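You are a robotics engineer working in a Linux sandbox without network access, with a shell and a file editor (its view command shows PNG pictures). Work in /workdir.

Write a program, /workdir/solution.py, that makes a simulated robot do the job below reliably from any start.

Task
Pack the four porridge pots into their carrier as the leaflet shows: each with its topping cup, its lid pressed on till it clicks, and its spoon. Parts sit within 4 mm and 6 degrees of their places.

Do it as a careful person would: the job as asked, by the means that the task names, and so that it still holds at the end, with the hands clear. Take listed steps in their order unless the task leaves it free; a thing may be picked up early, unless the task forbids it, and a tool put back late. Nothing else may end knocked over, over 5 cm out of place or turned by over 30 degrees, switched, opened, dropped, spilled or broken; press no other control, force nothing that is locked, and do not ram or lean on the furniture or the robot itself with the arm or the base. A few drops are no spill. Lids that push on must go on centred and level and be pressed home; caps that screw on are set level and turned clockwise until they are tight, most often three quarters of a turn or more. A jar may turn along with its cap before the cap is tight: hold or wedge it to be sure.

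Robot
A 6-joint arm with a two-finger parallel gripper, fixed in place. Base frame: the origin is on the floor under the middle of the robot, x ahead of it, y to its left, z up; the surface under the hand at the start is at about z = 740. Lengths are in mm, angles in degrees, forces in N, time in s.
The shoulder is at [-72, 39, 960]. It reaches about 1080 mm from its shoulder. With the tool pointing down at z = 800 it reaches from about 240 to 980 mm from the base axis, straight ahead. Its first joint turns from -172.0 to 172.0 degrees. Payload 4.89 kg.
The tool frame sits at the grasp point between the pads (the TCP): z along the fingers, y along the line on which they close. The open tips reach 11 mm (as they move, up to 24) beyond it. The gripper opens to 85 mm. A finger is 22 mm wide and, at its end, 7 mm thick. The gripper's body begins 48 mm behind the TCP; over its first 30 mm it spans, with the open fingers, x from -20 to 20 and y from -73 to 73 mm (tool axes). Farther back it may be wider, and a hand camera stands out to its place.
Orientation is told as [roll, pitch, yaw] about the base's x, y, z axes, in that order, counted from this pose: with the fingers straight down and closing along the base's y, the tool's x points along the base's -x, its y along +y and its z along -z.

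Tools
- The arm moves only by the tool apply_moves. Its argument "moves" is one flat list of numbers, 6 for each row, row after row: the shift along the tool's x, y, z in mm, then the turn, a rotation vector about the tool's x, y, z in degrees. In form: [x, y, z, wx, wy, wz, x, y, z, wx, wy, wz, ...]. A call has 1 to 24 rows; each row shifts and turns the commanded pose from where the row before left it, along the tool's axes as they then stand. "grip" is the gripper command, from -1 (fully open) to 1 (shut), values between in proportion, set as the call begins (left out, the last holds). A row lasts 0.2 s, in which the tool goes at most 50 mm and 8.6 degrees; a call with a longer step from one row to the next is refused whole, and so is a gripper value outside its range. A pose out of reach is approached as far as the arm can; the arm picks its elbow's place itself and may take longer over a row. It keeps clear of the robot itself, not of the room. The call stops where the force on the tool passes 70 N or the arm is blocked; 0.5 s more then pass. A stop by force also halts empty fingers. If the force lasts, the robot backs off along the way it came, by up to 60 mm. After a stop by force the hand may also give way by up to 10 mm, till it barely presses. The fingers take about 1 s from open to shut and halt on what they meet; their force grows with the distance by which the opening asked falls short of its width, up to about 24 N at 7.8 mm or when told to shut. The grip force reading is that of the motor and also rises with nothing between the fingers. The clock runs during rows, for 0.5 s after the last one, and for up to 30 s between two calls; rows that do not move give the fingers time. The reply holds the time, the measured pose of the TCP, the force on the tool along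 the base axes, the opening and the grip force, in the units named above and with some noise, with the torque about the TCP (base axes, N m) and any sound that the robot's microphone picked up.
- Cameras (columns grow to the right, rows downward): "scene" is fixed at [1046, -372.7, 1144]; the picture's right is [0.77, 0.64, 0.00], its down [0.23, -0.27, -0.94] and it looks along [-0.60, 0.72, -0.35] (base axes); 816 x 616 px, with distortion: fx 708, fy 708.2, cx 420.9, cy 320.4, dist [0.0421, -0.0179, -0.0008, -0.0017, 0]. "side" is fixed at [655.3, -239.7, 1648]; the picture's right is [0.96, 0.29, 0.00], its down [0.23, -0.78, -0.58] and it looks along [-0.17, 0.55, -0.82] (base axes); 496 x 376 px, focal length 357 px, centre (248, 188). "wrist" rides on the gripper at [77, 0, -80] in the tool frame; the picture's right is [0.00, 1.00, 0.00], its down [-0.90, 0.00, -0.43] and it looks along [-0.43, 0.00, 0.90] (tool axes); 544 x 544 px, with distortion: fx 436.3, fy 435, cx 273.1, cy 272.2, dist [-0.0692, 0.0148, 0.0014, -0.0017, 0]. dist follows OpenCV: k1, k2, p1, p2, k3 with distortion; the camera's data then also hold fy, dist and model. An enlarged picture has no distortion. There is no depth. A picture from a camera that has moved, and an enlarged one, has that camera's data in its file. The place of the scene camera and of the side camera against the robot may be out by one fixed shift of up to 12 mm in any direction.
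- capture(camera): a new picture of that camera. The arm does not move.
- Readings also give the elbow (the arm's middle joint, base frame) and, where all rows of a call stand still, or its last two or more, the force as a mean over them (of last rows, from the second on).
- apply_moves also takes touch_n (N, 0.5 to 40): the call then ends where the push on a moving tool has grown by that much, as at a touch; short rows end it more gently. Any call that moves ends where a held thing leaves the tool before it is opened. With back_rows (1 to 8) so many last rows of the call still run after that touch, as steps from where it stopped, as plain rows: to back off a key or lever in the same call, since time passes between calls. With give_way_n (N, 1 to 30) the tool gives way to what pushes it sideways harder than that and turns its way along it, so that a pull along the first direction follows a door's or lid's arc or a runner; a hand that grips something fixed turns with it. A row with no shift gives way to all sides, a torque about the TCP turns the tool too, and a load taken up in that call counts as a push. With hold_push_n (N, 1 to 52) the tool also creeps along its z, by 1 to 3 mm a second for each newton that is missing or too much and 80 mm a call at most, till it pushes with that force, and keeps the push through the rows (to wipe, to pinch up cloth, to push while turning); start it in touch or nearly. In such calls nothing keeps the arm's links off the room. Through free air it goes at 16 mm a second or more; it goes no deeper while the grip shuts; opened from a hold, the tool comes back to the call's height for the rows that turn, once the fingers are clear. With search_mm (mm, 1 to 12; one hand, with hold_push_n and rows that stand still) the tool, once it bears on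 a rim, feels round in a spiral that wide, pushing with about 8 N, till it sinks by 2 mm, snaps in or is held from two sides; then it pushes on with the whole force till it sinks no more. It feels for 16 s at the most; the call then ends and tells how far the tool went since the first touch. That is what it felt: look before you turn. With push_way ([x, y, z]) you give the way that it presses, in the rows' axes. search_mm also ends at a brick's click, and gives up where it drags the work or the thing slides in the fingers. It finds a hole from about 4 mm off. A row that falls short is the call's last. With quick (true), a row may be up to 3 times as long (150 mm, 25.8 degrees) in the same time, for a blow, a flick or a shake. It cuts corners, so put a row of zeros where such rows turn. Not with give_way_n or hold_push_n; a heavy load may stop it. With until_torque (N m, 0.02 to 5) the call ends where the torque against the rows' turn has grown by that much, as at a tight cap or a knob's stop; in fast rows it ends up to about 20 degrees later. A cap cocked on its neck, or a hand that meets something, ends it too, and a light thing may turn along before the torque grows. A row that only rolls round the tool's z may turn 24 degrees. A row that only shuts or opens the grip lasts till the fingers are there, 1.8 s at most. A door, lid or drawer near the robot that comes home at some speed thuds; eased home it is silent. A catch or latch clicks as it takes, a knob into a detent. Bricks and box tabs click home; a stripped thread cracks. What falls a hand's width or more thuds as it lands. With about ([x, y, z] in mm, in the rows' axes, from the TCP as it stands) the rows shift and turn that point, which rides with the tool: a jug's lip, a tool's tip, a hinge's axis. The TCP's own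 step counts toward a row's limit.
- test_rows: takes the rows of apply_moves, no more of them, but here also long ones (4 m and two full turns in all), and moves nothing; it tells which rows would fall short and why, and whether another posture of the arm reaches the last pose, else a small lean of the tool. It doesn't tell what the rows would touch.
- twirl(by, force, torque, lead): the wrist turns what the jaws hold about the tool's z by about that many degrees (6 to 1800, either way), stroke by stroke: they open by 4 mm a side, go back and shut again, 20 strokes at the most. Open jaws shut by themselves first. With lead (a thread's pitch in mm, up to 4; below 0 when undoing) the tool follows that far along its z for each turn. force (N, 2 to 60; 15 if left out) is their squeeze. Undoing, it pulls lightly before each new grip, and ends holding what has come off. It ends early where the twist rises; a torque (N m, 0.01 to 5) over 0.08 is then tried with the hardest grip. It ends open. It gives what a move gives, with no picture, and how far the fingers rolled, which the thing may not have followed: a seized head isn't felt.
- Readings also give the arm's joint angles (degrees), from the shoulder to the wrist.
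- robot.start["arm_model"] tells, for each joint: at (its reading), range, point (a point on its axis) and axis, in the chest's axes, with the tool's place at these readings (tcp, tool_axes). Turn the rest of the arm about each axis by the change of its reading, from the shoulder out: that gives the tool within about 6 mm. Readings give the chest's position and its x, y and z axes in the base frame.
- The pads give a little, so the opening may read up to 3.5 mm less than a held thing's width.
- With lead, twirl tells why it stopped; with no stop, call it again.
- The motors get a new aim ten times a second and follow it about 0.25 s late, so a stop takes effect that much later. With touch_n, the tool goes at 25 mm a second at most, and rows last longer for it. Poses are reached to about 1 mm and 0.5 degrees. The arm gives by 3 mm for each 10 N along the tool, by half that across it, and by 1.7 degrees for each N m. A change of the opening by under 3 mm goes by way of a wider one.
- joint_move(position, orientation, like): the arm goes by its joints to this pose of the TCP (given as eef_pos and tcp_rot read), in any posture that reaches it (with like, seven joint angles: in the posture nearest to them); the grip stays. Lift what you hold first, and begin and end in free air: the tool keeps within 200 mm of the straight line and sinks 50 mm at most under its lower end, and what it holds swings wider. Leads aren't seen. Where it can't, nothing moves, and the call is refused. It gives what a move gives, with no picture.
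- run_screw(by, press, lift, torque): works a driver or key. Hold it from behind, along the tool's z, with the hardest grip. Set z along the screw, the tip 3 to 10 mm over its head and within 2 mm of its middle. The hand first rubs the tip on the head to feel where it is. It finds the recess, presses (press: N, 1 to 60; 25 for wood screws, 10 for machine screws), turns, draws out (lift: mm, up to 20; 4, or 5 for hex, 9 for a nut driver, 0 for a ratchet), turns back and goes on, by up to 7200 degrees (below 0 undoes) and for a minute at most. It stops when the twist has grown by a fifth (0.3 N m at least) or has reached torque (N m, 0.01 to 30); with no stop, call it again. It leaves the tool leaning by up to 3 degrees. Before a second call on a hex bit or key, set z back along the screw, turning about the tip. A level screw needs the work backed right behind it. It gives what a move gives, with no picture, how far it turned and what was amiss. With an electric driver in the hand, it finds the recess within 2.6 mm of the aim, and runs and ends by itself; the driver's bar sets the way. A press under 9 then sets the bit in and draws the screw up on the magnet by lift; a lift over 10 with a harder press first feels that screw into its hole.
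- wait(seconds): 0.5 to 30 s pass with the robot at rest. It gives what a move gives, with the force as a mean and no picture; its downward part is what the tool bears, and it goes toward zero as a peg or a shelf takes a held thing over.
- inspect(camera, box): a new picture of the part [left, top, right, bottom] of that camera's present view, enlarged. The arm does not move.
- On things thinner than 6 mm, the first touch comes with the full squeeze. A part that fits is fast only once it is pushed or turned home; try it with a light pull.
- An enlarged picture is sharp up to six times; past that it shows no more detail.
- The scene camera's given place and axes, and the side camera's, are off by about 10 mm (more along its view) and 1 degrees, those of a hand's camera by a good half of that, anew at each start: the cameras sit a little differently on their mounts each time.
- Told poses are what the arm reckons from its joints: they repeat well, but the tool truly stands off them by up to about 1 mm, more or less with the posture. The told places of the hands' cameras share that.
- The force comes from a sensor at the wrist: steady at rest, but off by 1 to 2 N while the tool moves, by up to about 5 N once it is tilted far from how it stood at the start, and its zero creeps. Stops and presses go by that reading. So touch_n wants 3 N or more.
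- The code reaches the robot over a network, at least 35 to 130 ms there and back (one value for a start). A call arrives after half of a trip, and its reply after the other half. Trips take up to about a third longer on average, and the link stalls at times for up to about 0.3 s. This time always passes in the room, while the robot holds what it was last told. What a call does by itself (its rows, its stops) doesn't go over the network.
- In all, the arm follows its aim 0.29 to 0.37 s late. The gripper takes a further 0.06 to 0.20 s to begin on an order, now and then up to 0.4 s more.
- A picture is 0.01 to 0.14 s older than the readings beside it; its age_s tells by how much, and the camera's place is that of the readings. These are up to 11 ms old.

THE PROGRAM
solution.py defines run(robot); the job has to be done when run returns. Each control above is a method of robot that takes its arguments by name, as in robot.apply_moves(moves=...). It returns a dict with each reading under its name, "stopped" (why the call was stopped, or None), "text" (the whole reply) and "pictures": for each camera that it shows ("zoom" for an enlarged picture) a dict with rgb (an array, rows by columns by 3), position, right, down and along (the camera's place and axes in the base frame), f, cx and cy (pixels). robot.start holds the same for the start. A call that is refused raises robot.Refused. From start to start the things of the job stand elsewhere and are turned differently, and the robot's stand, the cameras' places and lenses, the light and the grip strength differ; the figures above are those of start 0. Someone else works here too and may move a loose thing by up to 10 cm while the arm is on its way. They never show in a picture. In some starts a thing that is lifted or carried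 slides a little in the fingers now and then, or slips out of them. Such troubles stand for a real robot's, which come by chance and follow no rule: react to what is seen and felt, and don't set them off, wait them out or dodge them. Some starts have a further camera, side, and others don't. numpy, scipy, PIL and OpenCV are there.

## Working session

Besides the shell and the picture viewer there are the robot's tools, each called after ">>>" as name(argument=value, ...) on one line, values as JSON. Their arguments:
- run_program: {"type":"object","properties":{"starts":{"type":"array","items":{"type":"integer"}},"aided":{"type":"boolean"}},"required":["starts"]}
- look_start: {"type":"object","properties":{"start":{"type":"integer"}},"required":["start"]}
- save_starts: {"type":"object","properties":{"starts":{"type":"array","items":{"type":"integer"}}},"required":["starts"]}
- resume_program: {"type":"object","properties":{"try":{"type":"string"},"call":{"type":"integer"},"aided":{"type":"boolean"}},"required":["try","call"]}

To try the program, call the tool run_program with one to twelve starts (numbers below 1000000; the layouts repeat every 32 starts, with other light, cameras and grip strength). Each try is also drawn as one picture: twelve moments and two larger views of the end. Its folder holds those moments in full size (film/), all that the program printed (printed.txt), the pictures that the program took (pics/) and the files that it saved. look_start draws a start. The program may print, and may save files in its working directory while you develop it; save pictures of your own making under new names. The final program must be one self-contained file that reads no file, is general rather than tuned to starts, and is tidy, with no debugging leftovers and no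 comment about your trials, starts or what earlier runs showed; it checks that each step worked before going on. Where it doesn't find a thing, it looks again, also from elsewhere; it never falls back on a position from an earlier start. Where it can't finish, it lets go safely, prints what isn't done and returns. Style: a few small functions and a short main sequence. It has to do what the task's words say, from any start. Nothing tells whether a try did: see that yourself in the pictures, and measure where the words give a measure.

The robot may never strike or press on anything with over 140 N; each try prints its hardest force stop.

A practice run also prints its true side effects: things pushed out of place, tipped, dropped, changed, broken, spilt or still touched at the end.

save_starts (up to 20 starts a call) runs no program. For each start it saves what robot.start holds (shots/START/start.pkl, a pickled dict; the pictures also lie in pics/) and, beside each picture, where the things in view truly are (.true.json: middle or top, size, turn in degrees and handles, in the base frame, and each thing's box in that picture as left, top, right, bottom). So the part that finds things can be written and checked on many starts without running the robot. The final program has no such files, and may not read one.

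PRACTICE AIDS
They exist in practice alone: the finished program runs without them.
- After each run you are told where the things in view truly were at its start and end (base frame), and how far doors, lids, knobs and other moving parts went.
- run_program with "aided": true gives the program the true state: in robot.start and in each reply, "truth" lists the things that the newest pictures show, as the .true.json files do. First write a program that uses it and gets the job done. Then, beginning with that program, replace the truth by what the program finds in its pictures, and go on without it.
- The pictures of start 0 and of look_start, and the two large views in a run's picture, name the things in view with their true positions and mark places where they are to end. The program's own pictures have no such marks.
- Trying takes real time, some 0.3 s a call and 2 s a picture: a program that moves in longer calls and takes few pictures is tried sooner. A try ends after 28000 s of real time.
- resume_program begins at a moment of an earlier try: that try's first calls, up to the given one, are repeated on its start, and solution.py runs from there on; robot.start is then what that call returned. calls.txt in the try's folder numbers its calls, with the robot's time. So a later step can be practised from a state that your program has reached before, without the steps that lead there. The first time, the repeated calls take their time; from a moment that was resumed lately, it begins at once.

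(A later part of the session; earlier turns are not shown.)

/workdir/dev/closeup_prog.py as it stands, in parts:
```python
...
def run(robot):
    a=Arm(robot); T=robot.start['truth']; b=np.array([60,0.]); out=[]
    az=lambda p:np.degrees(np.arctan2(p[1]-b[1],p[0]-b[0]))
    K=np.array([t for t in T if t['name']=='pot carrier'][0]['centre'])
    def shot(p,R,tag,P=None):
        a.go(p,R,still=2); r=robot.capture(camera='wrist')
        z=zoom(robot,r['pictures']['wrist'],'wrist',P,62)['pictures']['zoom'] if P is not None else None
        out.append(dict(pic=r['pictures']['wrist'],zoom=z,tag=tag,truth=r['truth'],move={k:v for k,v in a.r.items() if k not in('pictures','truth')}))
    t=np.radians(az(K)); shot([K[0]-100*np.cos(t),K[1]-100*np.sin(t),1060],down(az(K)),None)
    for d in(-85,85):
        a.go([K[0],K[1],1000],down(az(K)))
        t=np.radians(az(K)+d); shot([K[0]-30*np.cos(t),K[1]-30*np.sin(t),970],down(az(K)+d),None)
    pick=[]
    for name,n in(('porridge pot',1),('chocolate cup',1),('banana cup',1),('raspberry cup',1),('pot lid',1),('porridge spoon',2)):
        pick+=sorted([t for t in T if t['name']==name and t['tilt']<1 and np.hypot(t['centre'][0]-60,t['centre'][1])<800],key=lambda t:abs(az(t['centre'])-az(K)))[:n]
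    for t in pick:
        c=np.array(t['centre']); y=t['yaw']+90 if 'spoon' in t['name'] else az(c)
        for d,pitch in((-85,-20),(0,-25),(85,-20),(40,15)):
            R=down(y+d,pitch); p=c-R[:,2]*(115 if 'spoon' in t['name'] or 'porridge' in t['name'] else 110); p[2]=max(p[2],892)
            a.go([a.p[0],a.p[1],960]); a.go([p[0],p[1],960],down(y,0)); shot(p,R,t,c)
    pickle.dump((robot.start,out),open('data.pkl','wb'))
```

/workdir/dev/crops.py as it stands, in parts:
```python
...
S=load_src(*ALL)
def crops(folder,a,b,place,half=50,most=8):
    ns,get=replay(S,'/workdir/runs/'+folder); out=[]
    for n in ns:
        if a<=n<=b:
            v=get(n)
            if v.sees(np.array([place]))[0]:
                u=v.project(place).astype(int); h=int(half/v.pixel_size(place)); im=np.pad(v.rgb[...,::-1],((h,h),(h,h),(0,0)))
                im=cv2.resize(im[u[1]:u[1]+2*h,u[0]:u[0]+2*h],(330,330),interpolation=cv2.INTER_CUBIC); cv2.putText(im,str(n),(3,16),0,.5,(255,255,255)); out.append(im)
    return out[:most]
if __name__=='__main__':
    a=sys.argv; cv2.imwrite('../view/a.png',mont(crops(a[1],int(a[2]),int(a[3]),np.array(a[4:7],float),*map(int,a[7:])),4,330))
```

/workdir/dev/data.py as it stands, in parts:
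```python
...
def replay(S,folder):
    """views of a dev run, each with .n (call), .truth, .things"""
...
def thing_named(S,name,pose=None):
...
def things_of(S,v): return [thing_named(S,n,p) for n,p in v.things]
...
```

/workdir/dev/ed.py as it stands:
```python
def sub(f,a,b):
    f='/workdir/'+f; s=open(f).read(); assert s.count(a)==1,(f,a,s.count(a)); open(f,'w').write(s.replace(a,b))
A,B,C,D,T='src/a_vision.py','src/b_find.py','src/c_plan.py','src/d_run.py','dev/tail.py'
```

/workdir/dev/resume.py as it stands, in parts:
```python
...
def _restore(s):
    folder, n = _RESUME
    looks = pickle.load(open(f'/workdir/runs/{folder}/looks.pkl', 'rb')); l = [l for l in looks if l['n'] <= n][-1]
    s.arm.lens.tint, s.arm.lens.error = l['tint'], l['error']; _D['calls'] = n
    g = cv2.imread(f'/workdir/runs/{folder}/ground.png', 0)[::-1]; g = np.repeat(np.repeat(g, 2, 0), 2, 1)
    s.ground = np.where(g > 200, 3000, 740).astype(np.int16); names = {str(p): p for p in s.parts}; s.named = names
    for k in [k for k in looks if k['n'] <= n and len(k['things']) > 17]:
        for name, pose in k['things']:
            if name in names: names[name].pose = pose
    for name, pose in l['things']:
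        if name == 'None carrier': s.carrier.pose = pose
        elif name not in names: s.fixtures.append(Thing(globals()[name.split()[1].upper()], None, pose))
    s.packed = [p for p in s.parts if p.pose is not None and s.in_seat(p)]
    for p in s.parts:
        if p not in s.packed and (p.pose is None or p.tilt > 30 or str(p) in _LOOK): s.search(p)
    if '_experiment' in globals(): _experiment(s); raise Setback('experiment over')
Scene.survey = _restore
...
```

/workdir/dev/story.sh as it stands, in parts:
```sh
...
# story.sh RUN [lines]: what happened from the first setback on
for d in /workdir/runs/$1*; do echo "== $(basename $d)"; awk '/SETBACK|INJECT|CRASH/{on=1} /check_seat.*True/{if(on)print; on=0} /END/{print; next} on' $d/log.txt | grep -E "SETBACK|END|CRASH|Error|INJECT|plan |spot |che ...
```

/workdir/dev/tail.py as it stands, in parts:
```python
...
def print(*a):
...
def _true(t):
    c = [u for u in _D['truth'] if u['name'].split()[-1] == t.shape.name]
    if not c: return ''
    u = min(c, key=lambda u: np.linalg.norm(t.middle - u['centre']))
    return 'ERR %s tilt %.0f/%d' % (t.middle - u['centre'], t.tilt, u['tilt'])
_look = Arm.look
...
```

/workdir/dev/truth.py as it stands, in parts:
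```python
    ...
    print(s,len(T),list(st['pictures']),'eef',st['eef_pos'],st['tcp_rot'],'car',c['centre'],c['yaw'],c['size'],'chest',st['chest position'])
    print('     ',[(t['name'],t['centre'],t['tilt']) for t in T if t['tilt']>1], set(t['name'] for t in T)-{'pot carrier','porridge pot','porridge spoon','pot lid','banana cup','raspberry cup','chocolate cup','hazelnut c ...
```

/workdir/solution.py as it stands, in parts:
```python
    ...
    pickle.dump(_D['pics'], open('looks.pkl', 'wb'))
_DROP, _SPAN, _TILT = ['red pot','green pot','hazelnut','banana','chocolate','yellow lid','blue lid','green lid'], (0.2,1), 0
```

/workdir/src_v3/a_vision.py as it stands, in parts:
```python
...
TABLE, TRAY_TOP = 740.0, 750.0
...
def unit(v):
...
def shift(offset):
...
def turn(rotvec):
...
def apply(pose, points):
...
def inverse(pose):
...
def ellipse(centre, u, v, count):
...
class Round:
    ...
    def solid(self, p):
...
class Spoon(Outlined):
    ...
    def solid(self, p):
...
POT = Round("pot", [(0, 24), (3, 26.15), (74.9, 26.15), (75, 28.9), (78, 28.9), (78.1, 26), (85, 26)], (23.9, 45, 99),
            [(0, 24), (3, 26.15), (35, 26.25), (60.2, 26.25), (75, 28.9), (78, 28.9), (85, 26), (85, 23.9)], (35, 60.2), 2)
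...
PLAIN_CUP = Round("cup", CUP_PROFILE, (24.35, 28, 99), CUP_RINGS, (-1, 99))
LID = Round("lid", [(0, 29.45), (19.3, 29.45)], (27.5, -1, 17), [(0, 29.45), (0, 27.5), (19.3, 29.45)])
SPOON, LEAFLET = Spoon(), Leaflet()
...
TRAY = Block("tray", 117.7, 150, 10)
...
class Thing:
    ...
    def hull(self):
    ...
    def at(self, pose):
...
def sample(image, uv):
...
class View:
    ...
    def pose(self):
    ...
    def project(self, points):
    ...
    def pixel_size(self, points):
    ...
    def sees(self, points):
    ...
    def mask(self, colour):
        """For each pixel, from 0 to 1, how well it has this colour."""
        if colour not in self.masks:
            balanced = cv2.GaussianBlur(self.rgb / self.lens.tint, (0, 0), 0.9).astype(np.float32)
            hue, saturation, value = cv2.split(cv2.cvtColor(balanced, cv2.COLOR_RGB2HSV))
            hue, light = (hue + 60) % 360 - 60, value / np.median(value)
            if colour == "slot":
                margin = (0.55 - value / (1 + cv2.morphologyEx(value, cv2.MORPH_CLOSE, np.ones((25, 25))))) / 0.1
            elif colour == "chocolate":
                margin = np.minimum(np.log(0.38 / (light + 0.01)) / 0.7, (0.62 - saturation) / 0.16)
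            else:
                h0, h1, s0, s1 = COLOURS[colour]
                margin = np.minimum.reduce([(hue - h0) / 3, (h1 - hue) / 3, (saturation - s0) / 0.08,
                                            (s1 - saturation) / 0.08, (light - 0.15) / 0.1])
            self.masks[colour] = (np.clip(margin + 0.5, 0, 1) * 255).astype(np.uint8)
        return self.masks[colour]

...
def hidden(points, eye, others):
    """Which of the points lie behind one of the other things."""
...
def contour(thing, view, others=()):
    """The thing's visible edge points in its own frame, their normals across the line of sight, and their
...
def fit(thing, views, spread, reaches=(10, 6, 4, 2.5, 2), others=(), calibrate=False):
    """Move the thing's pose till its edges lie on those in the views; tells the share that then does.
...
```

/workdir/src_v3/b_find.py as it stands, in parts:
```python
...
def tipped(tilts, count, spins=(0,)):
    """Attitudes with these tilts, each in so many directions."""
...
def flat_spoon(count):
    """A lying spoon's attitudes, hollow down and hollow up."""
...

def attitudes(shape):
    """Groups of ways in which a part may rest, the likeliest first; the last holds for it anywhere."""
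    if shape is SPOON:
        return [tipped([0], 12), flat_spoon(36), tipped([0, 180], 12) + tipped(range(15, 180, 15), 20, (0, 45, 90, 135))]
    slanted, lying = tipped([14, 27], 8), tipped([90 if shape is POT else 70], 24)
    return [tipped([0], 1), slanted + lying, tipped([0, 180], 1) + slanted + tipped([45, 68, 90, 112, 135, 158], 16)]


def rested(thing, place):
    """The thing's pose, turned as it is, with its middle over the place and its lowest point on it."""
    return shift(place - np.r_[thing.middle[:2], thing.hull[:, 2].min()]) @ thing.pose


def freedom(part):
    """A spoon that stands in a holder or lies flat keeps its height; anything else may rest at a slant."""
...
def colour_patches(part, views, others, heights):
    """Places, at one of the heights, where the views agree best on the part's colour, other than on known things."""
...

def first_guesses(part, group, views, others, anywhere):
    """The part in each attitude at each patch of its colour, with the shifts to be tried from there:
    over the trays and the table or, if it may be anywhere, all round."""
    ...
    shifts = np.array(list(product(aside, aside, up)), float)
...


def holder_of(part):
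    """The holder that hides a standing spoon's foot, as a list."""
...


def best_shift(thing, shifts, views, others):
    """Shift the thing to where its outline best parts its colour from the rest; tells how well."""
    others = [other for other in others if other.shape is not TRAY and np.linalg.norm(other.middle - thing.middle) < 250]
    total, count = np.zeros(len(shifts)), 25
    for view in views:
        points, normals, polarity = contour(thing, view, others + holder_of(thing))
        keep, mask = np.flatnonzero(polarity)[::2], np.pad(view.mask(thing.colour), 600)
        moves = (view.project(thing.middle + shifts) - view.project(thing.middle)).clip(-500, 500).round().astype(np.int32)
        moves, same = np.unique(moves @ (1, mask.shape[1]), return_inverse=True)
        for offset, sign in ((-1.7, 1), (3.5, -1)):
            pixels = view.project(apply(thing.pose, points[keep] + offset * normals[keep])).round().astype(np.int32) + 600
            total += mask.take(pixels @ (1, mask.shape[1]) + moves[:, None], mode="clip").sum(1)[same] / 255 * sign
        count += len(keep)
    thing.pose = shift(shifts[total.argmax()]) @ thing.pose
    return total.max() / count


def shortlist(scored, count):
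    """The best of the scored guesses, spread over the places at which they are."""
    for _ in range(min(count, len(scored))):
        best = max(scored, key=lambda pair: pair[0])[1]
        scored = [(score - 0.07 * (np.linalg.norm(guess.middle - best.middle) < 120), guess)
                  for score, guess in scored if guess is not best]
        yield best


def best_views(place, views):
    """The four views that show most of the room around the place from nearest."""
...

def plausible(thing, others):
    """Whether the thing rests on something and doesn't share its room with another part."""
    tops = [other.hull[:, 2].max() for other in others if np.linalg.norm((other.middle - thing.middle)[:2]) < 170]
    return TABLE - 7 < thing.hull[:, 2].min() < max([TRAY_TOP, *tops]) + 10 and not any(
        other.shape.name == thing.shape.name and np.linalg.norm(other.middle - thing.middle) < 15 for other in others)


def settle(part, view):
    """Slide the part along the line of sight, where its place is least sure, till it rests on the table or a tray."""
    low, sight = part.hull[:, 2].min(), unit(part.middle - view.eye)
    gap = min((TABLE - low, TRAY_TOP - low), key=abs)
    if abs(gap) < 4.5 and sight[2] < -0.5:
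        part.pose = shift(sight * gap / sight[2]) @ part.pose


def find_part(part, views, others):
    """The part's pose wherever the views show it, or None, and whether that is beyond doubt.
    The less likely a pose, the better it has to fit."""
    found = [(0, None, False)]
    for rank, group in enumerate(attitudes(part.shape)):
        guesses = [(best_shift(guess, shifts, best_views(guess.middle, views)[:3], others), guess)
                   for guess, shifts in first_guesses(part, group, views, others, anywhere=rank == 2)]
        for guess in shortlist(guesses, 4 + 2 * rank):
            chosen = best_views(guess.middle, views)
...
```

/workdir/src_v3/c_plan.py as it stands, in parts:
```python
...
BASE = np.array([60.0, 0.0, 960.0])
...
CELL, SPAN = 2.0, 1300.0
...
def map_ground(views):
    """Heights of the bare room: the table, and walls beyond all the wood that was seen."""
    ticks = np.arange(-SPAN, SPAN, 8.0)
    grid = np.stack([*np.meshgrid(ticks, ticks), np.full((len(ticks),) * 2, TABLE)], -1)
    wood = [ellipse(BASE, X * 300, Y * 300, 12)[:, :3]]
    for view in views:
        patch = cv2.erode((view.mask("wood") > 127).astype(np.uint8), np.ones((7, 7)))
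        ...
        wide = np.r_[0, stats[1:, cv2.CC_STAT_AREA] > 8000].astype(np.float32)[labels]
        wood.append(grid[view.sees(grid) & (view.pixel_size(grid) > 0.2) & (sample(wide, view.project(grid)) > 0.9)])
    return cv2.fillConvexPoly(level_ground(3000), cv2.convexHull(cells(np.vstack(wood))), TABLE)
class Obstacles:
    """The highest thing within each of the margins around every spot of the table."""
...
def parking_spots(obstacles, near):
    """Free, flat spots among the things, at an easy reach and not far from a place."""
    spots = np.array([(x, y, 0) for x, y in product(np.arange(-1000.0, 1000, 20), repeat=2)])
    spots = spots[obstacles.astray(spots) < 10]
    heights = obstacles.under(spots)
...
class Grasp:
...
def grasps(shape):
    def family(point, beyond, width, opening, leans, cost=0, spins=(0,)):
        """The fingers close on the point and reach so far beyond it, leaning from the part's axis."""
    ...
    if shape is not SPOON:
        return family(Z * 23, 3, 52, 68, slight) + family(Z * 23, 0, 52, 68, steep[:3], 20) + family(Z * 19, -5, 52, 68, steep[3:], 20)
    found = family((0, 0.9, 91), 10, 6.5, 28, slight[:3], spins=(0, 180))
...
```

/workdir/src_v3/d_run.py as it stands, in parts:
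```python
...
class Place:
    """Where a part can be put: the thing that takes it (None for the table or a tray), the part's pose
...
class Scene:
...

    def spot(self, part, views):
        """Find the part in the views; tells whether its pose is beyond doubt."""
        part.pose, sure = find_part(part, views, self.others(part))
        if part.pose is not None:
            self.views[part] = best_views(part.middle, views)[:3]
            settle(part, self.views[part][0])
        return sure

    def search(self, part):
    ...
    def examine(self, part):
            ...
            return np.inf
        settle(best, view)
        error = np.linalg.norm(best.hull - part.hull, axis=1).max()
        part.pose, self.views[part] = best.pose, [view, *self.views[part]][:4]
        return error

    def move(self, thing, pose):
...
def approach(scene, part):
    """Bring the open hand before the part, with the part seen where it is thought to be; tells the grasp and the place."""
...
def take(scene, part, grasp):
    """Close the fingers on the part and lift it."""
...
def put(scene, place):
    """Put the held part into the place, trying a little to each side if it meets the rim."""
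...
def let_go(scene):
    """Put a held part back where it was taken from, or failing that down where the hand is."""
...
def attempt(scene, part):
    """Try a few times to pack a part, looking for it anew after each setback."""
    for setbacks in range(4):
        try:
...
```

```bash
cd /workdir/dev; python3 - <<'E'
from ed import *
s=open('/workdir/'+B).read()
a=s.index('def attitudes'); b=s.index('def rested')
s=s[:a]+s[b:]
a=s.index('def first_guesses'); b=s.index('def holder_of')
s=s[:a]+'''def grid(reach, step, heights):
    ticks = np.arange(-reach, reach + 1, step)
    return np.array(list(product(ticks, ticks, heights)), float)


def resting(part, attitudes, views, others):
    """Guesses, each with the shifts to be tried from it: on the table or a tray, at a patch of the part's colour."""
    places = colour_patches(part, views, others, np.array([TRAY_TOP + min(part.shape.centre[2], 35)]))
    for place, attitude in product(places, attitudes):
        guess = part.at(rested(part.at(attitude), np.r_[place[:2], TRAY_TOP]))
        yield guess, grid(45, 3, (0,) if guess.standing_spoon else (0, TABLE - TRAY_TOP))


def perched(part, attitudes, views, others):
    """Guesses at any height, at a patch of the part's colour."""
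    for place, attitude in product(colour_patches(part, views, others, np.arange(TABLE, TABLE + 150, 4)), attitudes):
        yield part.at(shift(place) @ attitude @ shift(-part.shape.centre)), grid(21, 3, range(-30, 31, 6))


def colourless(part, attitudes, views, others):
    """Guesses all over the table and the trays, for a part that doesn't show its colour."""
    places = grid(1080, 90, [TRAY_TOP])
    for place, attitude in product(places[sum(view.sees(places) for view in views) > 1], attitudes):
        yield part.at(rested(part.at(attitude), place)), grid(45, 3, (0, TABLE - TRAY_TOP))


def searches(shape):
    """Kinds of guesses, each with the attitudes to try, the likeliest first."""
    if shape is SPOON:
        askew = tipped([0, 180], 12) + tipped(range(15, 180, 15), 20, (0, 45, 90, 135))
        return [(resting, tipped([0], 12)), (resting, flat_spoon(36)), (perched, askew)]
    upright, overturned, slanted = tipped([0], 1), tipped([180], 1), tipped([14, 27], 8)
    return [(resting, upright), (resting, slanted + overturned + tipped([90 if shape is POT else 70], 24)),
            *([(colourless, overturned)] if shape is PLAIN_CUP else []),
            (perched, upright + slanted + overturned + tipped([45, 68, 90, 112, 135, 158], 16))]


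'''+s[b:]
a=s.index('def best_shift'); b=s.index('def shortlist')
s=s[:a]+'''def best_shift(thing, shifts, views, others):
    """Shift the thing to where its outline best parts its colour from the rest or, where it
    doesn't show its colour, best lies on edges; tells how well."""
    others = [other for other in others if other.shape is not TRAY and np.linalg.norm(other.middle - thing.middle) < 250]
    total, count = np.zeros(len(shifts)), 25
    for view in views:
        points, normals, polarity = contour(thing, view, others + holder_of(thing))
        if polarity.any():
            keep, mask, probes = np.flatnonzero(polarity)[::2], view.mask(thing.colour), ((-1.7, 1), (3.5, -1))
        else:
            keep, mask, probes = np.arange(0, len(points), 2), view.mask("edge"), ((0, 1), (4.5, -0.5), (-4.5, -0.5))
        moves = (view.project(thing.middle + shifts) - view.project(thing.middle)).clip(-500, 500).round().astype(np.int32)
        mask = np.pad(mask, 600)
        moves, same = np.unique(moves @ (1, mask.shape[1]), return_inverse=True)
        for offset, weight in probes:
            pixels = view.project(apply(thing.pose, points[keep] + offset * normals[keep])).round().astype(np.int32) + 600
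            total += mask.take(pixels @ (1, mask.shape[1]) + moves[:, None], mode="clip").sum(1)[same] / 255 * weight
        count += len(keep)
    thing.pose = shift(shifts[total.argmax()]) @ thing.pose
    return total.max() / count


'''+s[b:]
a=s.index('def plausible'); b=s.index('def settle')
s=s[:a]+'''def plausible(thing, others):
    """Whether the thing rests on something, and is neither in the place of its like nor sunk into a pot."""
    tops = [other.hull[:, 2].max() for other in others if np.linalg.norm((other.middle - thing.middle)[:2]) < 170]
    doubled = any(other.shape.name == thing.shape.name and np.linalg.norm(other.middle - thing.middle) < 17 for other in others)
    sunk = any(other.shape is POT and POT.solid(apply(inverse(other.pose), thing.middle) + Z * 8) for other in others)
    return TABLE - 7 < thing.hull[:, 2].min() < max([TRAY_TOP, *tops]) + 10 and not doubled and not sunk


def wrong_way_up(lid, views, others):
    """A lid's outline is the same either way up, but only its open side has a rim that is lighter than what lies within."""
    evidence = 0
    for view in views:
        side = unit(apply(inverse(lid.pose), view.eye) - LID.centre)[2]
        rings = apply(lid.pose, np.array([ellipse(Z * LID.height * (side > 0), X * r, Y * r, 48)[:, :3] for r in (28.2, 25.5)]))
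        seen = view.sees(rings[0]) & ~hidden(rings[0], view.eye, others)
        if abs(side) > 0.2 and seen.sum() > 15:
            rim, within = sample(view.tones, view.project(rings[:, seen])).max(-1)
            evidence += (np.median(rim - within) - 0.05) * side
    return evidence > 0


'''+s[b:]
open('/workdir/'+B,'w').write(s)
sub(B,"""    for rank, group in enumerate(attitudes(part.shape)):
        guesses = [(best_shift(guess, shifts, best_views(guess.middle, views)[:3], others), guess)
                   for guess, shifts in first_guesses(part, group, views, others, anywhere=rank == 2)]
""","""    for rank, (kind, attitudes) in enumerate(searches(part.shape)):
        guesses = [(best_shift(guess, shifts, best_views(guess.middle, views)[:3], others), guess)
                   for guess, shifts in kind(part, attitudes, views, others)]
""")
sub(B,"def grid(reach, step, heights):","@cache\ndef grid(reach, step, heights):")
sub(B,"grid(1080, 90, [TRAY_TOP])","grid(1080, 90, (TRAY_TOP,))")
sub(A,"""            if colour == "slot":
""","""            if colour == "edge":
                margin = cv2.morphologyEx(np.log(value + 30), cv2.MORPH_GRADIENT, np.ones((4, 4))) / 0.12 - 0.7
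            elif colour == "slot":
""")
sub(C,"""    ticks = np.arange(-SPAN, SPAN, 8.0)
    grid = np.stack([*np.meshgrid(ticks, ticks), np.full((len(ticks),) * 2, TABLE)], -1)
    wood = [ellipse(BASE, X * 300, Y * 300, 12)[:, :3]]
""","""    ticks = np.arange(-SPAN, SPAN, 8.0)
    spots = np.stack([*np.meshgrid(ticks, ticks), np.full((len(ticks),) * 2, TABLE)], -1)
    wood = [ellipse(BASE, X * 300, Y * 300, 12)[:, :3]]
""")
sub(C,"wood.append(grid[view.sees(grid) & (view.pixel_size(grid) > 0.2) & (sample(wide, view.project(grid)) > 0.9)])","wood.append(spots[view.sees(spots) & (view.pixel_size(spots) > 0.2) & (sample(wide, view.project(spots)) > 0.9)])")
sub(C,"""    spots = np.array([(x, y, 0) for x, y in product(np.arange(-1000.0, 1000, 20), repeat=2)])
""","""    spots = grid(1000, 20, (0,))
""")
sub(D,"""        part.pose, sure = find_part(part, views, self.others(part))
        if part.pose is not None:
            self.views[part] = best_views(part.middle, views)[:3]
            settle(part, self.views[part][0])
        return sure
""","""        part.pose, sure = find_part(part, views, self.others(part))
        if part.pose is not None:
            self.note(part, best_views(part.middle, views)[:3])
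        return sure
""")
sub(D,'''    def spot(self, part, views):''','''    def note(self, part, views):
        """Keep the views in which a part was just measured, and correct what its outline leaves in doubt."""
        self.views[part] = views
        settle(part, views[0])
        if part.shape is LID and wrong_way_up(part, views, self.others(part)):
            part.pose = part.pose @ shift(Z * LID.height) @ turn(X * 180)

    def spot(self, part, views):''')
sub(D,"""        settle(best, view)
        error = np.linalg.norm(best.hull - part.hull, axis=1).max()
        part.pose, self.views[part] = best.pose, [view, *self.views[part]][:4]
        return error
""","""        before, part.pose = part.hull, best.pose
        self.note(part, [view, *self.views[part]][:4])
        return np.linalg.norm(part.hull - before, axis=1).max()
""")
E
cat > t26.py <<'E'
"""t26.py run 'name' first last: search a part in the looks between two calls"""
from crops import *
import time
np.set_printoptions(suppress=True,precision=1,linewidth=200)
def search(folder,name,a,b,verbose=True):
    ns,get=replay(S,'/workdir/runs/'+folder); V=[get(n) for n in ns if a<=n<=b]
    T=[t for t in things_of(S,V[-1]) if str(t)!=name]; p=thing_named(S,name); t0=time.time()
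    for rank,(kind,att) in enumerate(S.searches(p.shape) if verbose else ()):
        t1=time.time(); G=[(S.best_shift(g,s,S.best_views(g.middle,V)[:3],T),g) for g,s in kind(p,att,V,T)]; sc={id(g):q for q,g in G}
        for g in list(S.shortlist(G,4+2*rank))[:4]:
            ch=S.best_views(g.middle,V); S.fit(g,ch,S.freedom(g),(8,6,6,5),T); s=S.fit(g,ch,S.freedom(g),(5,4,3,2),T+S.holder_of(g))
            print('  ',kind.__name__,len(G),'score %.2f sup %.2f'%(sc[id(g)],s),g.middle,'tilt %.0f'%g.tilt,S.plausible(g,T),'%.0fs'%(time.time()-t1))
    t0=time.time(); p.pose,sure=S.find_part(p,V,T)
    if p.pose is None: return print(name,'NONE')
    flip=p.shape is S.LID and S.wrong_way_up(p,S.best_views(p.middle,V)[:3],T)
    print(folder,name,a,b,sure,p.middle,'tilt %.0f'%p.tilt,'flip',flip,'%.0fs'%(time.time()-t0))
if __name__=='__main__': a=sys.argv; search(a[1],a[2],int(a[3]),int(a[4]),len(a)>5)
E
python3 t26.py 025_start24 'chocolate cup' 221 226 v; python3 t26.py 025_start24 'chocolate cup' 249 274; python3 t26.py 025_start24 'green lid' 565 570;  python3 t26.py 025_start24 'green lid' 624 629
```

```text
   resting 7 score 0.16 sup 0.29 [239.2 357.3 752.3] tilt 9 True 0s
   resting 7 score 0.15 sup 0.00 [288.2 488.4 754. ] tilt 0 True 0s
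   resting 7 score 0.13 sup 0.30 [335.8 276.8 754.6] tilt 10 True 0s
   resting 7 score 0.12 sup 0.30 [511.6 514.1 743.3] tilt 7 False 0s
   resting 287 score 0.35 sup 0.81 [520.2 518.3 753.7] tilt 180 True 2s
   resting 287 score 0.30 sup 0.46 [255.1 362.  769.6] tilt 68 True 2s
   resting 287 score 0.30 sup 0.54 [334.3 281.5 763.8] tilt 65 True 2s
   resting 287 score 0.21 sup 0.23 [303.  486.5 771.2] tilt 74 False 2s
   colourless 25 score 0.33 sup 0.82 [520.2 518.3 753.7] tilt 180 True 0s
   colourless 25 score 0.18 sup 0.35 [735.3 645.5 765. ] tilt 174 True 0s
   colourless 25 score 0.16 sup 0.32 [439.8 356.5 758.2] tilt 169 False 0s
   colourless 25 score 0.14 sup 0.40 [312.8 506.6 764.4] tilt 166 True 0s
   perched 342 score 0.34 sup 0.82 [520.2 518.3 753.7] tilt 180 True 3s
   perched 342 score 0.26 sup 0.56 [304.9 465.3 820.8] tilt 18 False 3s
   perched 342 score 0.31 sup 0.35 [506.4 513.5 725.9] tilt 46 False 3s
   perched 342 score 0.25 sup 0.35 [290.4 462.8 829.6] tilt 48 False 3s
025_start24 chocolate cup 221 226 True [520.2 518.3 753.7] tilt 180 flip False 2s
025_start24 chocolate cup 249 274 True [520.2 518.1 754. ] tilt 180 flip False 7s
025_start24 green lid 565 570 True [413.6 489.  768.1] tilt 52 flip True 1s
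025_start24 green lid 624 629 True [413.3 488.9 768.3] tilt 53 flip True 1s
```

```bash
cd /workdir/dev; for k in "cup 40 0" "lid 40 0"; do python3 kin.py $k & done; wait
```

```text
36 start12 [661. 396. 765.] tilt 144 can't be reached
lid {'ok1': 31, 'ok2': 8, "can't be reached": 1} 40s
cup {'ok1': 29, 'ok2': 11} 42s
```

```bash
cd /workdir; sed -i "s/if '_experiment' in globals(): _experiment(s); raise Setback('experiment over')/if '_experiment' in globals() and not _experiment(s): raise Setback('experiment over')/" dev/resume.py
cat > dev/e2.py <<'E'

def _overturn(s, part, tilt, on_tray):
    ob = Obstacles(s.ground, s.others(part)); trays = [t for t in s.fixtures if t.shape is TRAY]
    spots = [p for t in trays for p in parking_spots(ob, t.middle) if (p[2] > 745) == on_tray]
    if not spots: return print('EXP no spot')
    spot = min(spots, key=lambda p: abs(np.hypot(*p[:2]) - 620))
    goal = Place(None, rested(part.at(turn(Y * tilt)), spot), 6); was = [g.final for g in grasps(part.shape)]
    for g in grasps(part.shape): g.final = True
    s.seat = lambda p: goal
    print('INJECT goal', part, spot, tilt)
    try:
        for _ in range(4):
            grasp, place = approach(s, part); take(s, part, grasp); put(s, place); s.search(part)
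            if abs(part.tilt - tilt) < 20 or abs(place.pose[2, 2] - goal.pose[2, 2]) < .1: break
    except Setback: let_go(s)
    del s.seat
    for g, f in zip(grasps(part.shape), was): g.final = f
    s.doubts[part][:] = 0
def _experiment(s):
    _overturn(s, s.named['banana cup'], 180, True)
    _overturn(s, s.named['hazelnut cup'], 180, False)
    _overturn(s, s.named['red lid'], 180, False)
    _overturn(s, s.named['yellow lid'], 180, True)
    s.spoons = []; s.cups = [s.cups[0], s.cups[1], s.cups[3]]; s.lids = s.lids[:2]
    return True
E
grep -n "check_seat .* pot" runs/025_start23/log.txt | cut -c1-80; grep -A3 "check_seat blue pot" runs/025_start23/log.txt | cut -c1-150; RESUME="'025_start23',177" EXP=dev/e2.py sh dev/build.sh
```

```text
64:83| check_seat red pot True off [0.4 0.6 0.2] tilt 0.4 cpu 0.1
84:99| check_seat yellow pot True off [-0.3  0.1  0.4] tilt 0.5 cpu 0.1
136:154| check_seat green pot True off [-0.4 -0.3  0.3] tilt 0.3 cpu 0.1
160:177| check_seat blue pot True off [-0.7 -0.1  0.3] tilt 0.4 cpu 0.1
177| check_seat blue pot True off [-0.7 -0.1  0.3] tilt 0.4 cpu 0.1
177| plan hazelnut cup z 17 lean 0 w 52 slant 1/0 roll -84/-79 stretch 499/693 to pot tilt 0 cpu 0.2
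179|    fit hazelnut cup 4 0.77 by [ 0.   0.1 -0.9] 0.7 ERR [ 1.4  1.1 -0.5] tilt 1/0
179|    fit hazelnut cup 1 0.82 by [0.1 0.  0.1] 0.2 ERR [ 1.5  1.1 -0.4] tilt 0/0
1591 solution.py
```

>>> resume_program(try="025_start23", call=177, aided=true)

```text
start 23: the program ran to its end; ended at 1406 s after 491 calls; force stops 0; side effects: none; picture: runs/026_start23/film.png
truly, at the start (base frame, mm): pot carrier middle [583.0, 551.0, 756.0], turned -45.0 degrees; porridge pot middle [272.0, 881.0, 782.0], turned 40.0 degrees; hazelnut cup middle [458.0, 454.0, 754.0], turned -40.0 degrees; porridge spoon middle [283.0, 606.0, 804.0], turned -45.0 degrees; porridge pot middle [134.0, 735.0, 787.0], turned -24.0 degrees; chocolate cup middle [763.0, 260.0, 764.0], turned 166.0 degrees; porridge spoon middle [213.0, 677.0, 804.0], turned -45.0 degrees; porridge pot middle [390.0, 721.0, 792.0], turned 47.0 degrees; raspberry cup middle [190.0, 806.0, 754.0], turned 59.0 degrees; porridge spoon middle [637.0, 252.0, 804.0], turned -45.0 degrees; porridge pot middle [385.0, 537.0, 782.0], turned 54.0 degrees; banana cup middle [522.0, 341.0, 754.0], turned 86.0 degrees; porridge spoon middle [708.0, 182.0, 804.0], turned -45.0 degrees; pot lid middle [654.0, 333.0, 760.0], turned 51.0 degrees; pot lid middle [768.0, 108.0, 755.0], turned 117.0 degrees; pot lid middle [923.0, 377.0, 757.0], turned 171.0 degrees
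truly, at the end (base frame, mm): pot carrier middle [583.0, 551.0, 756.0], turned -45.0 degrees; porridge pot middle [512.0, 645.0, 796.0], turned 1.0 degrees; hazelnut cup middle [512.0, 644.0, 834.0], turned 78.0 degrees; porridge spoon middle [283.0, 606.0, 804.0], turned -45.0 degrees; porridge pot middle [565.0, 589.0, 796.0], turned -20.0 degrees; chocolate cup middle [565.0, 589.0, 834.0], turned -169.0 degrees; porridge spoon middle [213.0, 677.0, 804.0], turned -45.0 degrees; porridge pot middle [620.0, 534.0, 796.0], turned 5.0 degrees; raspberry cup middle [190.0, 806.0, 754.0], turned 59.0 degrees; porridge spoon middle [637.0, 252.0, 804.0], turned -45.0 degrees; porridge pot middle [675.0, 478.0, 796.0], turned 39.0 degrees; banana cup middle [674.0, 479.0, 834.0], turned 84.0 degrees; porridge spoon middle [708.0, 182.0, 804.0], turned -45.0 degrees; pot lid middle [512.0, 645.0, 841.0], turned -112.0 degrees; pot lid middle [565.0, 589.0, 841.0], turned -160.0 degrees; pot lid middle [923.0, 377.0, 757.0], turned 170.0 degrees
```

```bash
cd /workdir; grep -E "SETBACK|END|CRASH|Error|INJECT|EXP|plan |spot |check_seat|lower False" runs/026*/log.txt | sed -E 's/ roll.*stretch/ st/; s/SETBACK the/!!/; s/ +/ /g' | cut -c1-130
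```

```text
177| INJECT goal banana cup [340. 680. 750.] 180
177| plan banana cup z 17 lean 24 w 52 slant 24/64 st 413/342 to None tilt 88 cpu 1.6
200| spot banana cup sure [520.6 365.7 762.6] tilt 69 ERR [ 1.6 -0.3 -0.4] tilt 69/69 cpu 3.8
200| plan banana cup z 18 lean 35 w 52 slant 34/53 st 374/772 to None tilt 88 cpu 1.3
220| spot banana cup sure [836.2 325.5 772.9] tilt 69 ERR [ 1.2 0.5 -0.1] tilt 69/69 cpu 4.1
220| plan banana cup z 18 lean 120 w 52 slant 52/60 st 704/518 to None tilt 180 cpu 0.2
242| spot banana cup sure [340.7 679.9 764.3] tilt 179 ERR [1.7 0.9 0.3] tilt 179/180 cpu 1.5
242| INJECT goal hazelnut cup [460. 440. 740.] 180
242| plan hazelnut cup z 17 lean 24 w 52 slant 24/64 st 435/353 to None tilt 88 cpu 1.3
264| spot hazelnut cup sure [507.3 406.2 762.8] tilt 69 ERR [ 1.3 0.2 -0.2] tilt 69/69 cpu 1.0
264| plan hazelnut cup z 18 lean 35 w 52 slant 34/53 st 396/772 to None tilt 88 cpu 1.2
285| spot hazelnut cup sure [840.2 326.4 772.8] tilt 69 ERR [ 1.2 0.4 -0.2] tilt 69/69 cpu 1.0
285| plan hazelnut cup z 18 lean 35 w 52 slant 35/54 st 732/709 to None tilt 88 cpu 1.1
308| spot hazelnut cup sure [401.5 494. 762.8] tilt 69 ERR [ 1.5 -0. -0.2] tilt 69/69 cpu 1.3
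308| plan hazelnut cup z 18 lean 120 w 52 slant 51/60 st 387/456 to None tilt 180 cpu 0.2
328| spot hazelnut cup sure [459.7 441.2 754.2] tilt 180 ERR [1.7 0.2 0.2] tilt 180/180 cpu 1.0
328| INJECT goal red lid [380. 500. 740.] 180
328| plan red lid z 1 lean 24 w 58 slant 23/64 st 543/366 to None tilt 88 cpu 1.4
351| spot red lid sure [537.5 360. 769.5] tilt 90 ERR [ 1.5 1. -0.5] tilt 90/90 cpu 0.7
351| plan red lid z 11 lean 135 w 58 slant 45/45 st 647/387 to None tilt 180 cpu 0.2
371| spot red lid sure [380.8 499.8 750.3] tilt 179 ERR [0.8 0.8 0.3] tilt 179/180 cpu 0.7
371| INJECT goal yellow lid [680. 300. 750.] 180
371| plan yellow lid z 7 lean 35 w 58 slant 33/54 st 501/777 to None tilt 88 cpu 1.2
391| spot yellow lid sure [816.3 339.2 779.6] tilt 89 ERR [ 1.3 0.2 -0.4] tilt 89/90 cpu 0.7
391| plan yellow lid z 11 lean 135 w 58 slant 46/45 st 745/744 to None tilt 180 cpu 0.2
412| spot yellow lid sure [680. 300.6 758.1] tilt 174 ERR [ 1. 0.6 -1.9] tilt 174/180 cpu 0.1
412| plan chocolate cup z 17 lean 0 w 52 slant 4/1 st 662/682 to pot tilt 1 cpu 0.2
428| check_seat chocolate cup True off [-0.2 0. -0.9] tilt 0.3 cpu 0.1
428| plan hazelnut cup z 18 lean 135 w 52 slant 45/48 st 384/643 to None tilt 88 cpu 1.1
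435| !! grip on the hazelnut cup failed
441| spot hazelnut cup sure [459.8 442.2 754.2] tilt 180 ERR [0.8 0.2 0.2] tilt 180/180 cpu 1.5
443| plan hazelnut cup z 18 lean 120 w 52 slant 60/33 st 418/582 to None tilt 88 cpu 1.1
463| spot hazelnut cup sure [477.9 447.5 762.8] tilt 69 ERR [ 0.9 0.5 -0.2] tilt 69/69 cpu 1.8
463| plan hazelnut cup z 17 lean 12 w 52 slant 58/12 st 359/675 to pot tilt 0 cpu 0.2
481| check_seat hazelnut cup True off [-0.3 -0.6 0.1] tilt 0.9 cpu 0.1
481| plan banana cup z 18 lean 135 w 52 slant 44/48 st 555/643 to None tilt 88 cpu 1.2
489| !! grip on the banana cup failed
495| spot banana cup sure [340.7 681.7 764.2] tilt 180 ERR [1.7 0.7 0.2] tilt 180/180 cpu 1.4
497| plan banana cup z 18 lean 135 w 52 slant 45/47 st 744/404 to None tilt 88 cpu 1.2
505| !! grip on the banana cup failed
511| spot banana cup sure [341.5 681.2 764.2] tilt 180 ERR [1.5 0.2 0.2] tilt 180/180 cpu 1.4
513| plan banana cup z 18 lean 120 w 52 slant 60/33 st 519/582 to None tilt 88 cpu 1.2
520| !! grip on the banana cup failed
526| spot banana cup sure [341.9 682. 764.2] tilt 180 ERR [0.9 1. 0.2] tilt 180/180 cpu 1.4
528| plan banana cup z 18 lean 135 w 52 slant 45/47 st 743/404 to None tilt 88 cpu 1.3
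535| !! grip on the banana cup failed
535| plan banana cup z 18 lean 135 w 52 slant 45/48 st 558/643 to None tilt 88 cpu 1.4
543| !! grip on the banana cup failed
549| spot banana cup sure [342.7 683. 764.1] tilt 180 ERR [1.7 1. 0.1] tilt 180/180 cpu 1.5
551| plan banana cup z 18 lean 120 w 52 slant 60/33 st 522/582 to None tilt 88 cpu 1.3
572| spot banana cup sure [479.7 447.6 762.8] tilt 69 ERR [ 1.7 0.6 -0.2] tilt 69/69 cpu 4.4
572| plan banana cup z 17 lean 12 w 52 slant 57/12 st 366/664 to pot tilt 0 cpu 0.2
589| check_seat banana cup True off [0. 0.1 0.2] tilt 1.9 cpu 0.1
589| plan red lid z 11 lean 135 w 58 slant 45/54 st 384/447 to None tilt 88 cpu 1.7
609| spot red lid sure [401.5 499.3 769.5] tilt 90 ERR [ 0.5 0.3 -0.5] tilt 90/90 cpu 0.8
609| plan red lid z 1 lean 24 w 58 slant 66/24 st 590/640 to pot tilt 0 cpu 0.2
627| check_seat red lid True off [-0. -0.1 -0.1] tilt 0.2 cpu 0.1
627| plan yellow lid z 11 lean 135 w 58 slant 39/54 st 708/447 to None tilt 88 cpu 1.8
629| plan yellow lid z 11 lean 135 w 58 slant 45/47 st 745/388 to None tilt 88 cpu 1.8
651| spot yellow lid sure [519.4 377.4 769.6] tilt 89 ERR [ 1.4 0.4 -0.4] tilt 89/90 cpu 0.8
651| plan yellow lid z 1 lean 24 w 58 slant 66/23 st 709/639 to pot tilt 1 cpu 0.2
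666| check_seat yellow lid True off [ 0.1 -0.2 0.1] tilt 0.3 cpu 0.1
668| END packed 9 cpu 93
```

```bash
cd /workdir; grep -E "^(43[1-5]|44[6-9]|45[0-1]|48[5-9]|51[6-9]|520|55[5-9])\|" runs/026*/log.txt | grep -v " fit " | cut -c1-170
```

```text
431|    mv {'touch_n': 5} [462.1, 423.5, 767.6] F [1.4, 1.1, -0.7] w 68.2
432| examine hazelnut cup 0.2 cpu 0.1
433|    mv {'grip': 1.0} [462.1, 423.2, 768.3] F [1.4, 1.1, 0.2] w 47.6
434|    mv {'grip': -0.38} [462.3, 423.1, 767.2] F [1.6, 1.6, -0.5] w 58.5
435| SETBACK the grip on the hazelnut cup failed
435| Setback: the grip on the hazelnut cup failed.
446|    mv {'touch_n': 5} [467.3, 421.5, 761.7] F [2.6, 2.0, -0.3] w 68.2
447| examine hazelnut cup 0.0 cpu 0.1
448|    mv {'grip': 1.0} [467.3, 421.4, 761.8] F [2.5, 1.6, -0.1] w 49.1
485| examine banana cup 0.1 cpu 0.1
486|    mv {'touch_n': 5} [352.3, 665.5, 777.5] F [2.3, 1.2, 0.7] w 67.5
487|    mv {'grip': 1.0} [352.2, 665.8, 778.1] F [2.2, 1.3, 3.3] w 46.8
488|    mv {'grip': -0.36} [352.4, 665.8, 777.0] F [2.5, 1.4, 0.6] w 58.5
489| SETBACK the grip on the banana cup failed
489| Setback: the grip on the banana cup failed.
516|    mv {'touch_n': 5} [352.3, 661.5, 772.0] F [3.0, 1.4, 0.7] w 68.2
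517| examine banana cup 0.2 cpu 0.1
518|    mv {'grip': 1.0} [352.3, 661.4, 772.2] F [2.8, 1.6, 0.1] w 48.8
519|    mv {'grip': -0.41} [352.3, 661.4, 772.2] F [2.7, 1.9, 0.1] w 60.5
520| SETBACK the grip on the banana cup failed
520| Setback: the grip on the banana cup failed.
555| examine banana cup 0.2 cpu 0.1
556|    mv {'touch_n': 5} [353.4, 663.6, 771.7] F [3.1, 1.9, 0.9] w 68.2
557|    mv {'grip': 1.0} [353.4, 663.6, 771.7] F [3.2, 1.9, 0.6] w 49.1
```

```bash
cd /workdir/dev; python3 - <<'E'
from ed import *
sub(C,"family(Z * 19, -5, 52, 68, steep[3:], 20)","family(Z * 19, -5, 49.3, 68, steep[3:], 20)")
sub(D,"    for setbacks in range(4):","    for setbacks in range(3):")
E
cd ..; DROP="'spoon'" SPAN=0.05,1 sh dev/build.sh
```

```text
1544 solution.py
```

>>> run_program(starts=[25,26], aided=true)

```text
start 25: the program ran to its end; ended at 1047 s after 507 calls; force stops 0; side effects: none; picture: runs/027_start25/film.png
truly, at the start (base frame, mm): pot carrier middle [392.0, 503.0, 756.0], turned -45.0 degrees; porridge pot middle [148.0, 673.0, 792.0], turned -169.0 degrees; hazelnut cup middle [265.0, 413.0, 754.0], turned 23.0 degrees; porridge spoon middle [93.0, 569.0, 804.0], turned -46.0 degrees; porridge pot middle [277.0, 884.0, 767.0], turned -59.0 degrees; chocolate cup middle [351.0, 369.0, 754.0], turned 72.0 degrees; porridge spoon middle [24.0, 642.0, 804.0], turned -46.0 degrees; porridge pot middle [57.0, 805.0, 787.0], turned 84.0 degrees; raspberry cup middle [168.0, 568.0, 764.0], turned -3.0 degrees; porridge spoon middle [460.0, 217.0, 804.0], turned -45.0 degrees; porridge pot middle [235.0, 735.0, 792.0], turned 52.0 degrees; banana cup middle [455.0, 304.0, 764.0], turned 123.0 degrees; porridge spoon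 middle [531.0, 146.0, 804.0], turned -45.0 degrees; pot lid middle [469.0, 587.0, 750.0], turned 102.0 degrees; pot lid middle [682.0, 215.0, 760.0], turned -22.0 degrees; pot lid middle [759.0, 357.0, 750.0], turned -68.0 degrees
truly, at the end (base frame, mm): pot carrier middle [392.0, 503.0, 756.0], turned -45.0 degrees; porridge pot middle [320.0, 595.0, 796.0], turned 175.0 degrees; hazelnut cup middle [320.0, 596.0, 834.0], turned 28.0 degrees; porridge spoon middle [283.0, 559.0, 803.0], turned -45.0 degrees; porridge pot middle [374.0, 540.0, 796.0], turned 35.0 degrees; chocolate cup middle [375.0, 541.0, 834.0], turned 77.0 degrees; porridge spoon middle [339.0, 504.0, 803.0], turned -45.0 degrees; porridge pot middle [430.0, 485.0, 796.0], turned 40.0 degrees; raspberry cup middle [430.0, 485.0, 834.0], turned -29.0 degrees; porridge spoon middle [393.0, 449.0, 803.0], turned -45.0 degrees; porridge pot middle [485.0, 429.0, 796.0], turned 67.0 degrees; banana cup middle [485.0, 430.0, 834.0], turned 128.0 degrees; porridge spoon middle [448.0, 394.0, 803.0], turned -45.0 degrees; pot lid middle [320.0, 595.0, 841.0], turned -23.0 degrees; pot lid middle [374.0, 540.0, 841.0], turned 14.0 degrees; pot lid middle [430.0, 485.0, 841.0], turned -13.0 degrees

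start 26: the program ran to its end; ended at 1265 s after 628 calls; force stops 0; side effects: none; picture: runs/027_start26/film.png
truly, at the start (base frame, mm): pot carrier middle [755.0, -286.0, 756.0], turned -134.0 degrees; porridge pot middle [759.0, 28.0, 782.0], turned 58.0 degrees; hazelnut cup middle [729.0, -167.0, 754.0], turned -138.0 degrees; porridge spoon middle [818.0, -1.0, 804.0], turned -135.0 degrees; porridge pot middle [964.0, -152.0, 792.0], turned 90.0 degrees; chocolate cup middle [421.0, -621.0, 754.0], turned 171.0 degrees; porridge spoon middle [889.0, 70.0, 804.0], turned -135.0 degrees; porridge pot middle [1039.0, -6.0, 792.0], turned -55.0 degrees; raspberry cup middle [977.0, 147.0, 754.0], turned -71.0 degrees; porridge spoon middle [445.0, -366.0, 804.0], turned -134.0 degrees; porridge pot middle [899.0, -74.0, 792.0], turned -52.0 degrees; banana cup middle [674.0, -93.0, 754.0], turned 137.0 degrees; porridge spoon middle [376.0, -438.0, 804.0], turned -134.0 degrees; pot lid middle [891.0, -314.0, 750.0], turned 62.0 degrees; pot lid middle [599.0, -265.0, 750.0], turned -7.0 degrees; pot lid middle [606.0, -685.0, 750.0], turned 38.0 degrees
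truly, at the end (base frame, mm): pot carrier middle [755.0, -286.0, 756.0], turned -134.0 degrees; porridge pot middle [846.0, -210.0, 796.0], turned 43.0 degrees; hazelnut cup middle [846.0, -210.0, 834.0], turned -84.0 degrees; porridge spoon middle [809.0, -176.0, 803.0], turned -134.0 degrees; porridge pot middle [793.0, -268.0, 796.0], turned 106.0 degrees; chocolate cup middle [793.0, -268.0, 834.0], turned -153.0 degrees; porridge spoon middle [756.0, -231.0, 803.0], turned -134.0 degrees; porridge pot middle [738.0, -324.0, 796.0], turned -39.0 degrees; raspberry cup middle [739.0, -324.0, 834.0], turned -64.0 degrees; porridge spoon middle [702.0, -288.0, 803.0], turned -134.0 degrees; porridge pot middle [685.0, -379.0, 796.0], turned -77.0 degrees; banana cup middle [685.0, -379.0, 834.0], turned 123.0 degrees; porridge spoon middle [647.0, -344.0, 803.0], turned -133.0 degrees; pot lid middle [846.0, -210.0, 841.0], turned -12.0 degrees; pot lid middle [793.0, -268.0, 841.0], turned -2.0 degrees; pot lid middle [738.0, -324.0, 841.0], turned 64.0 degrees
```

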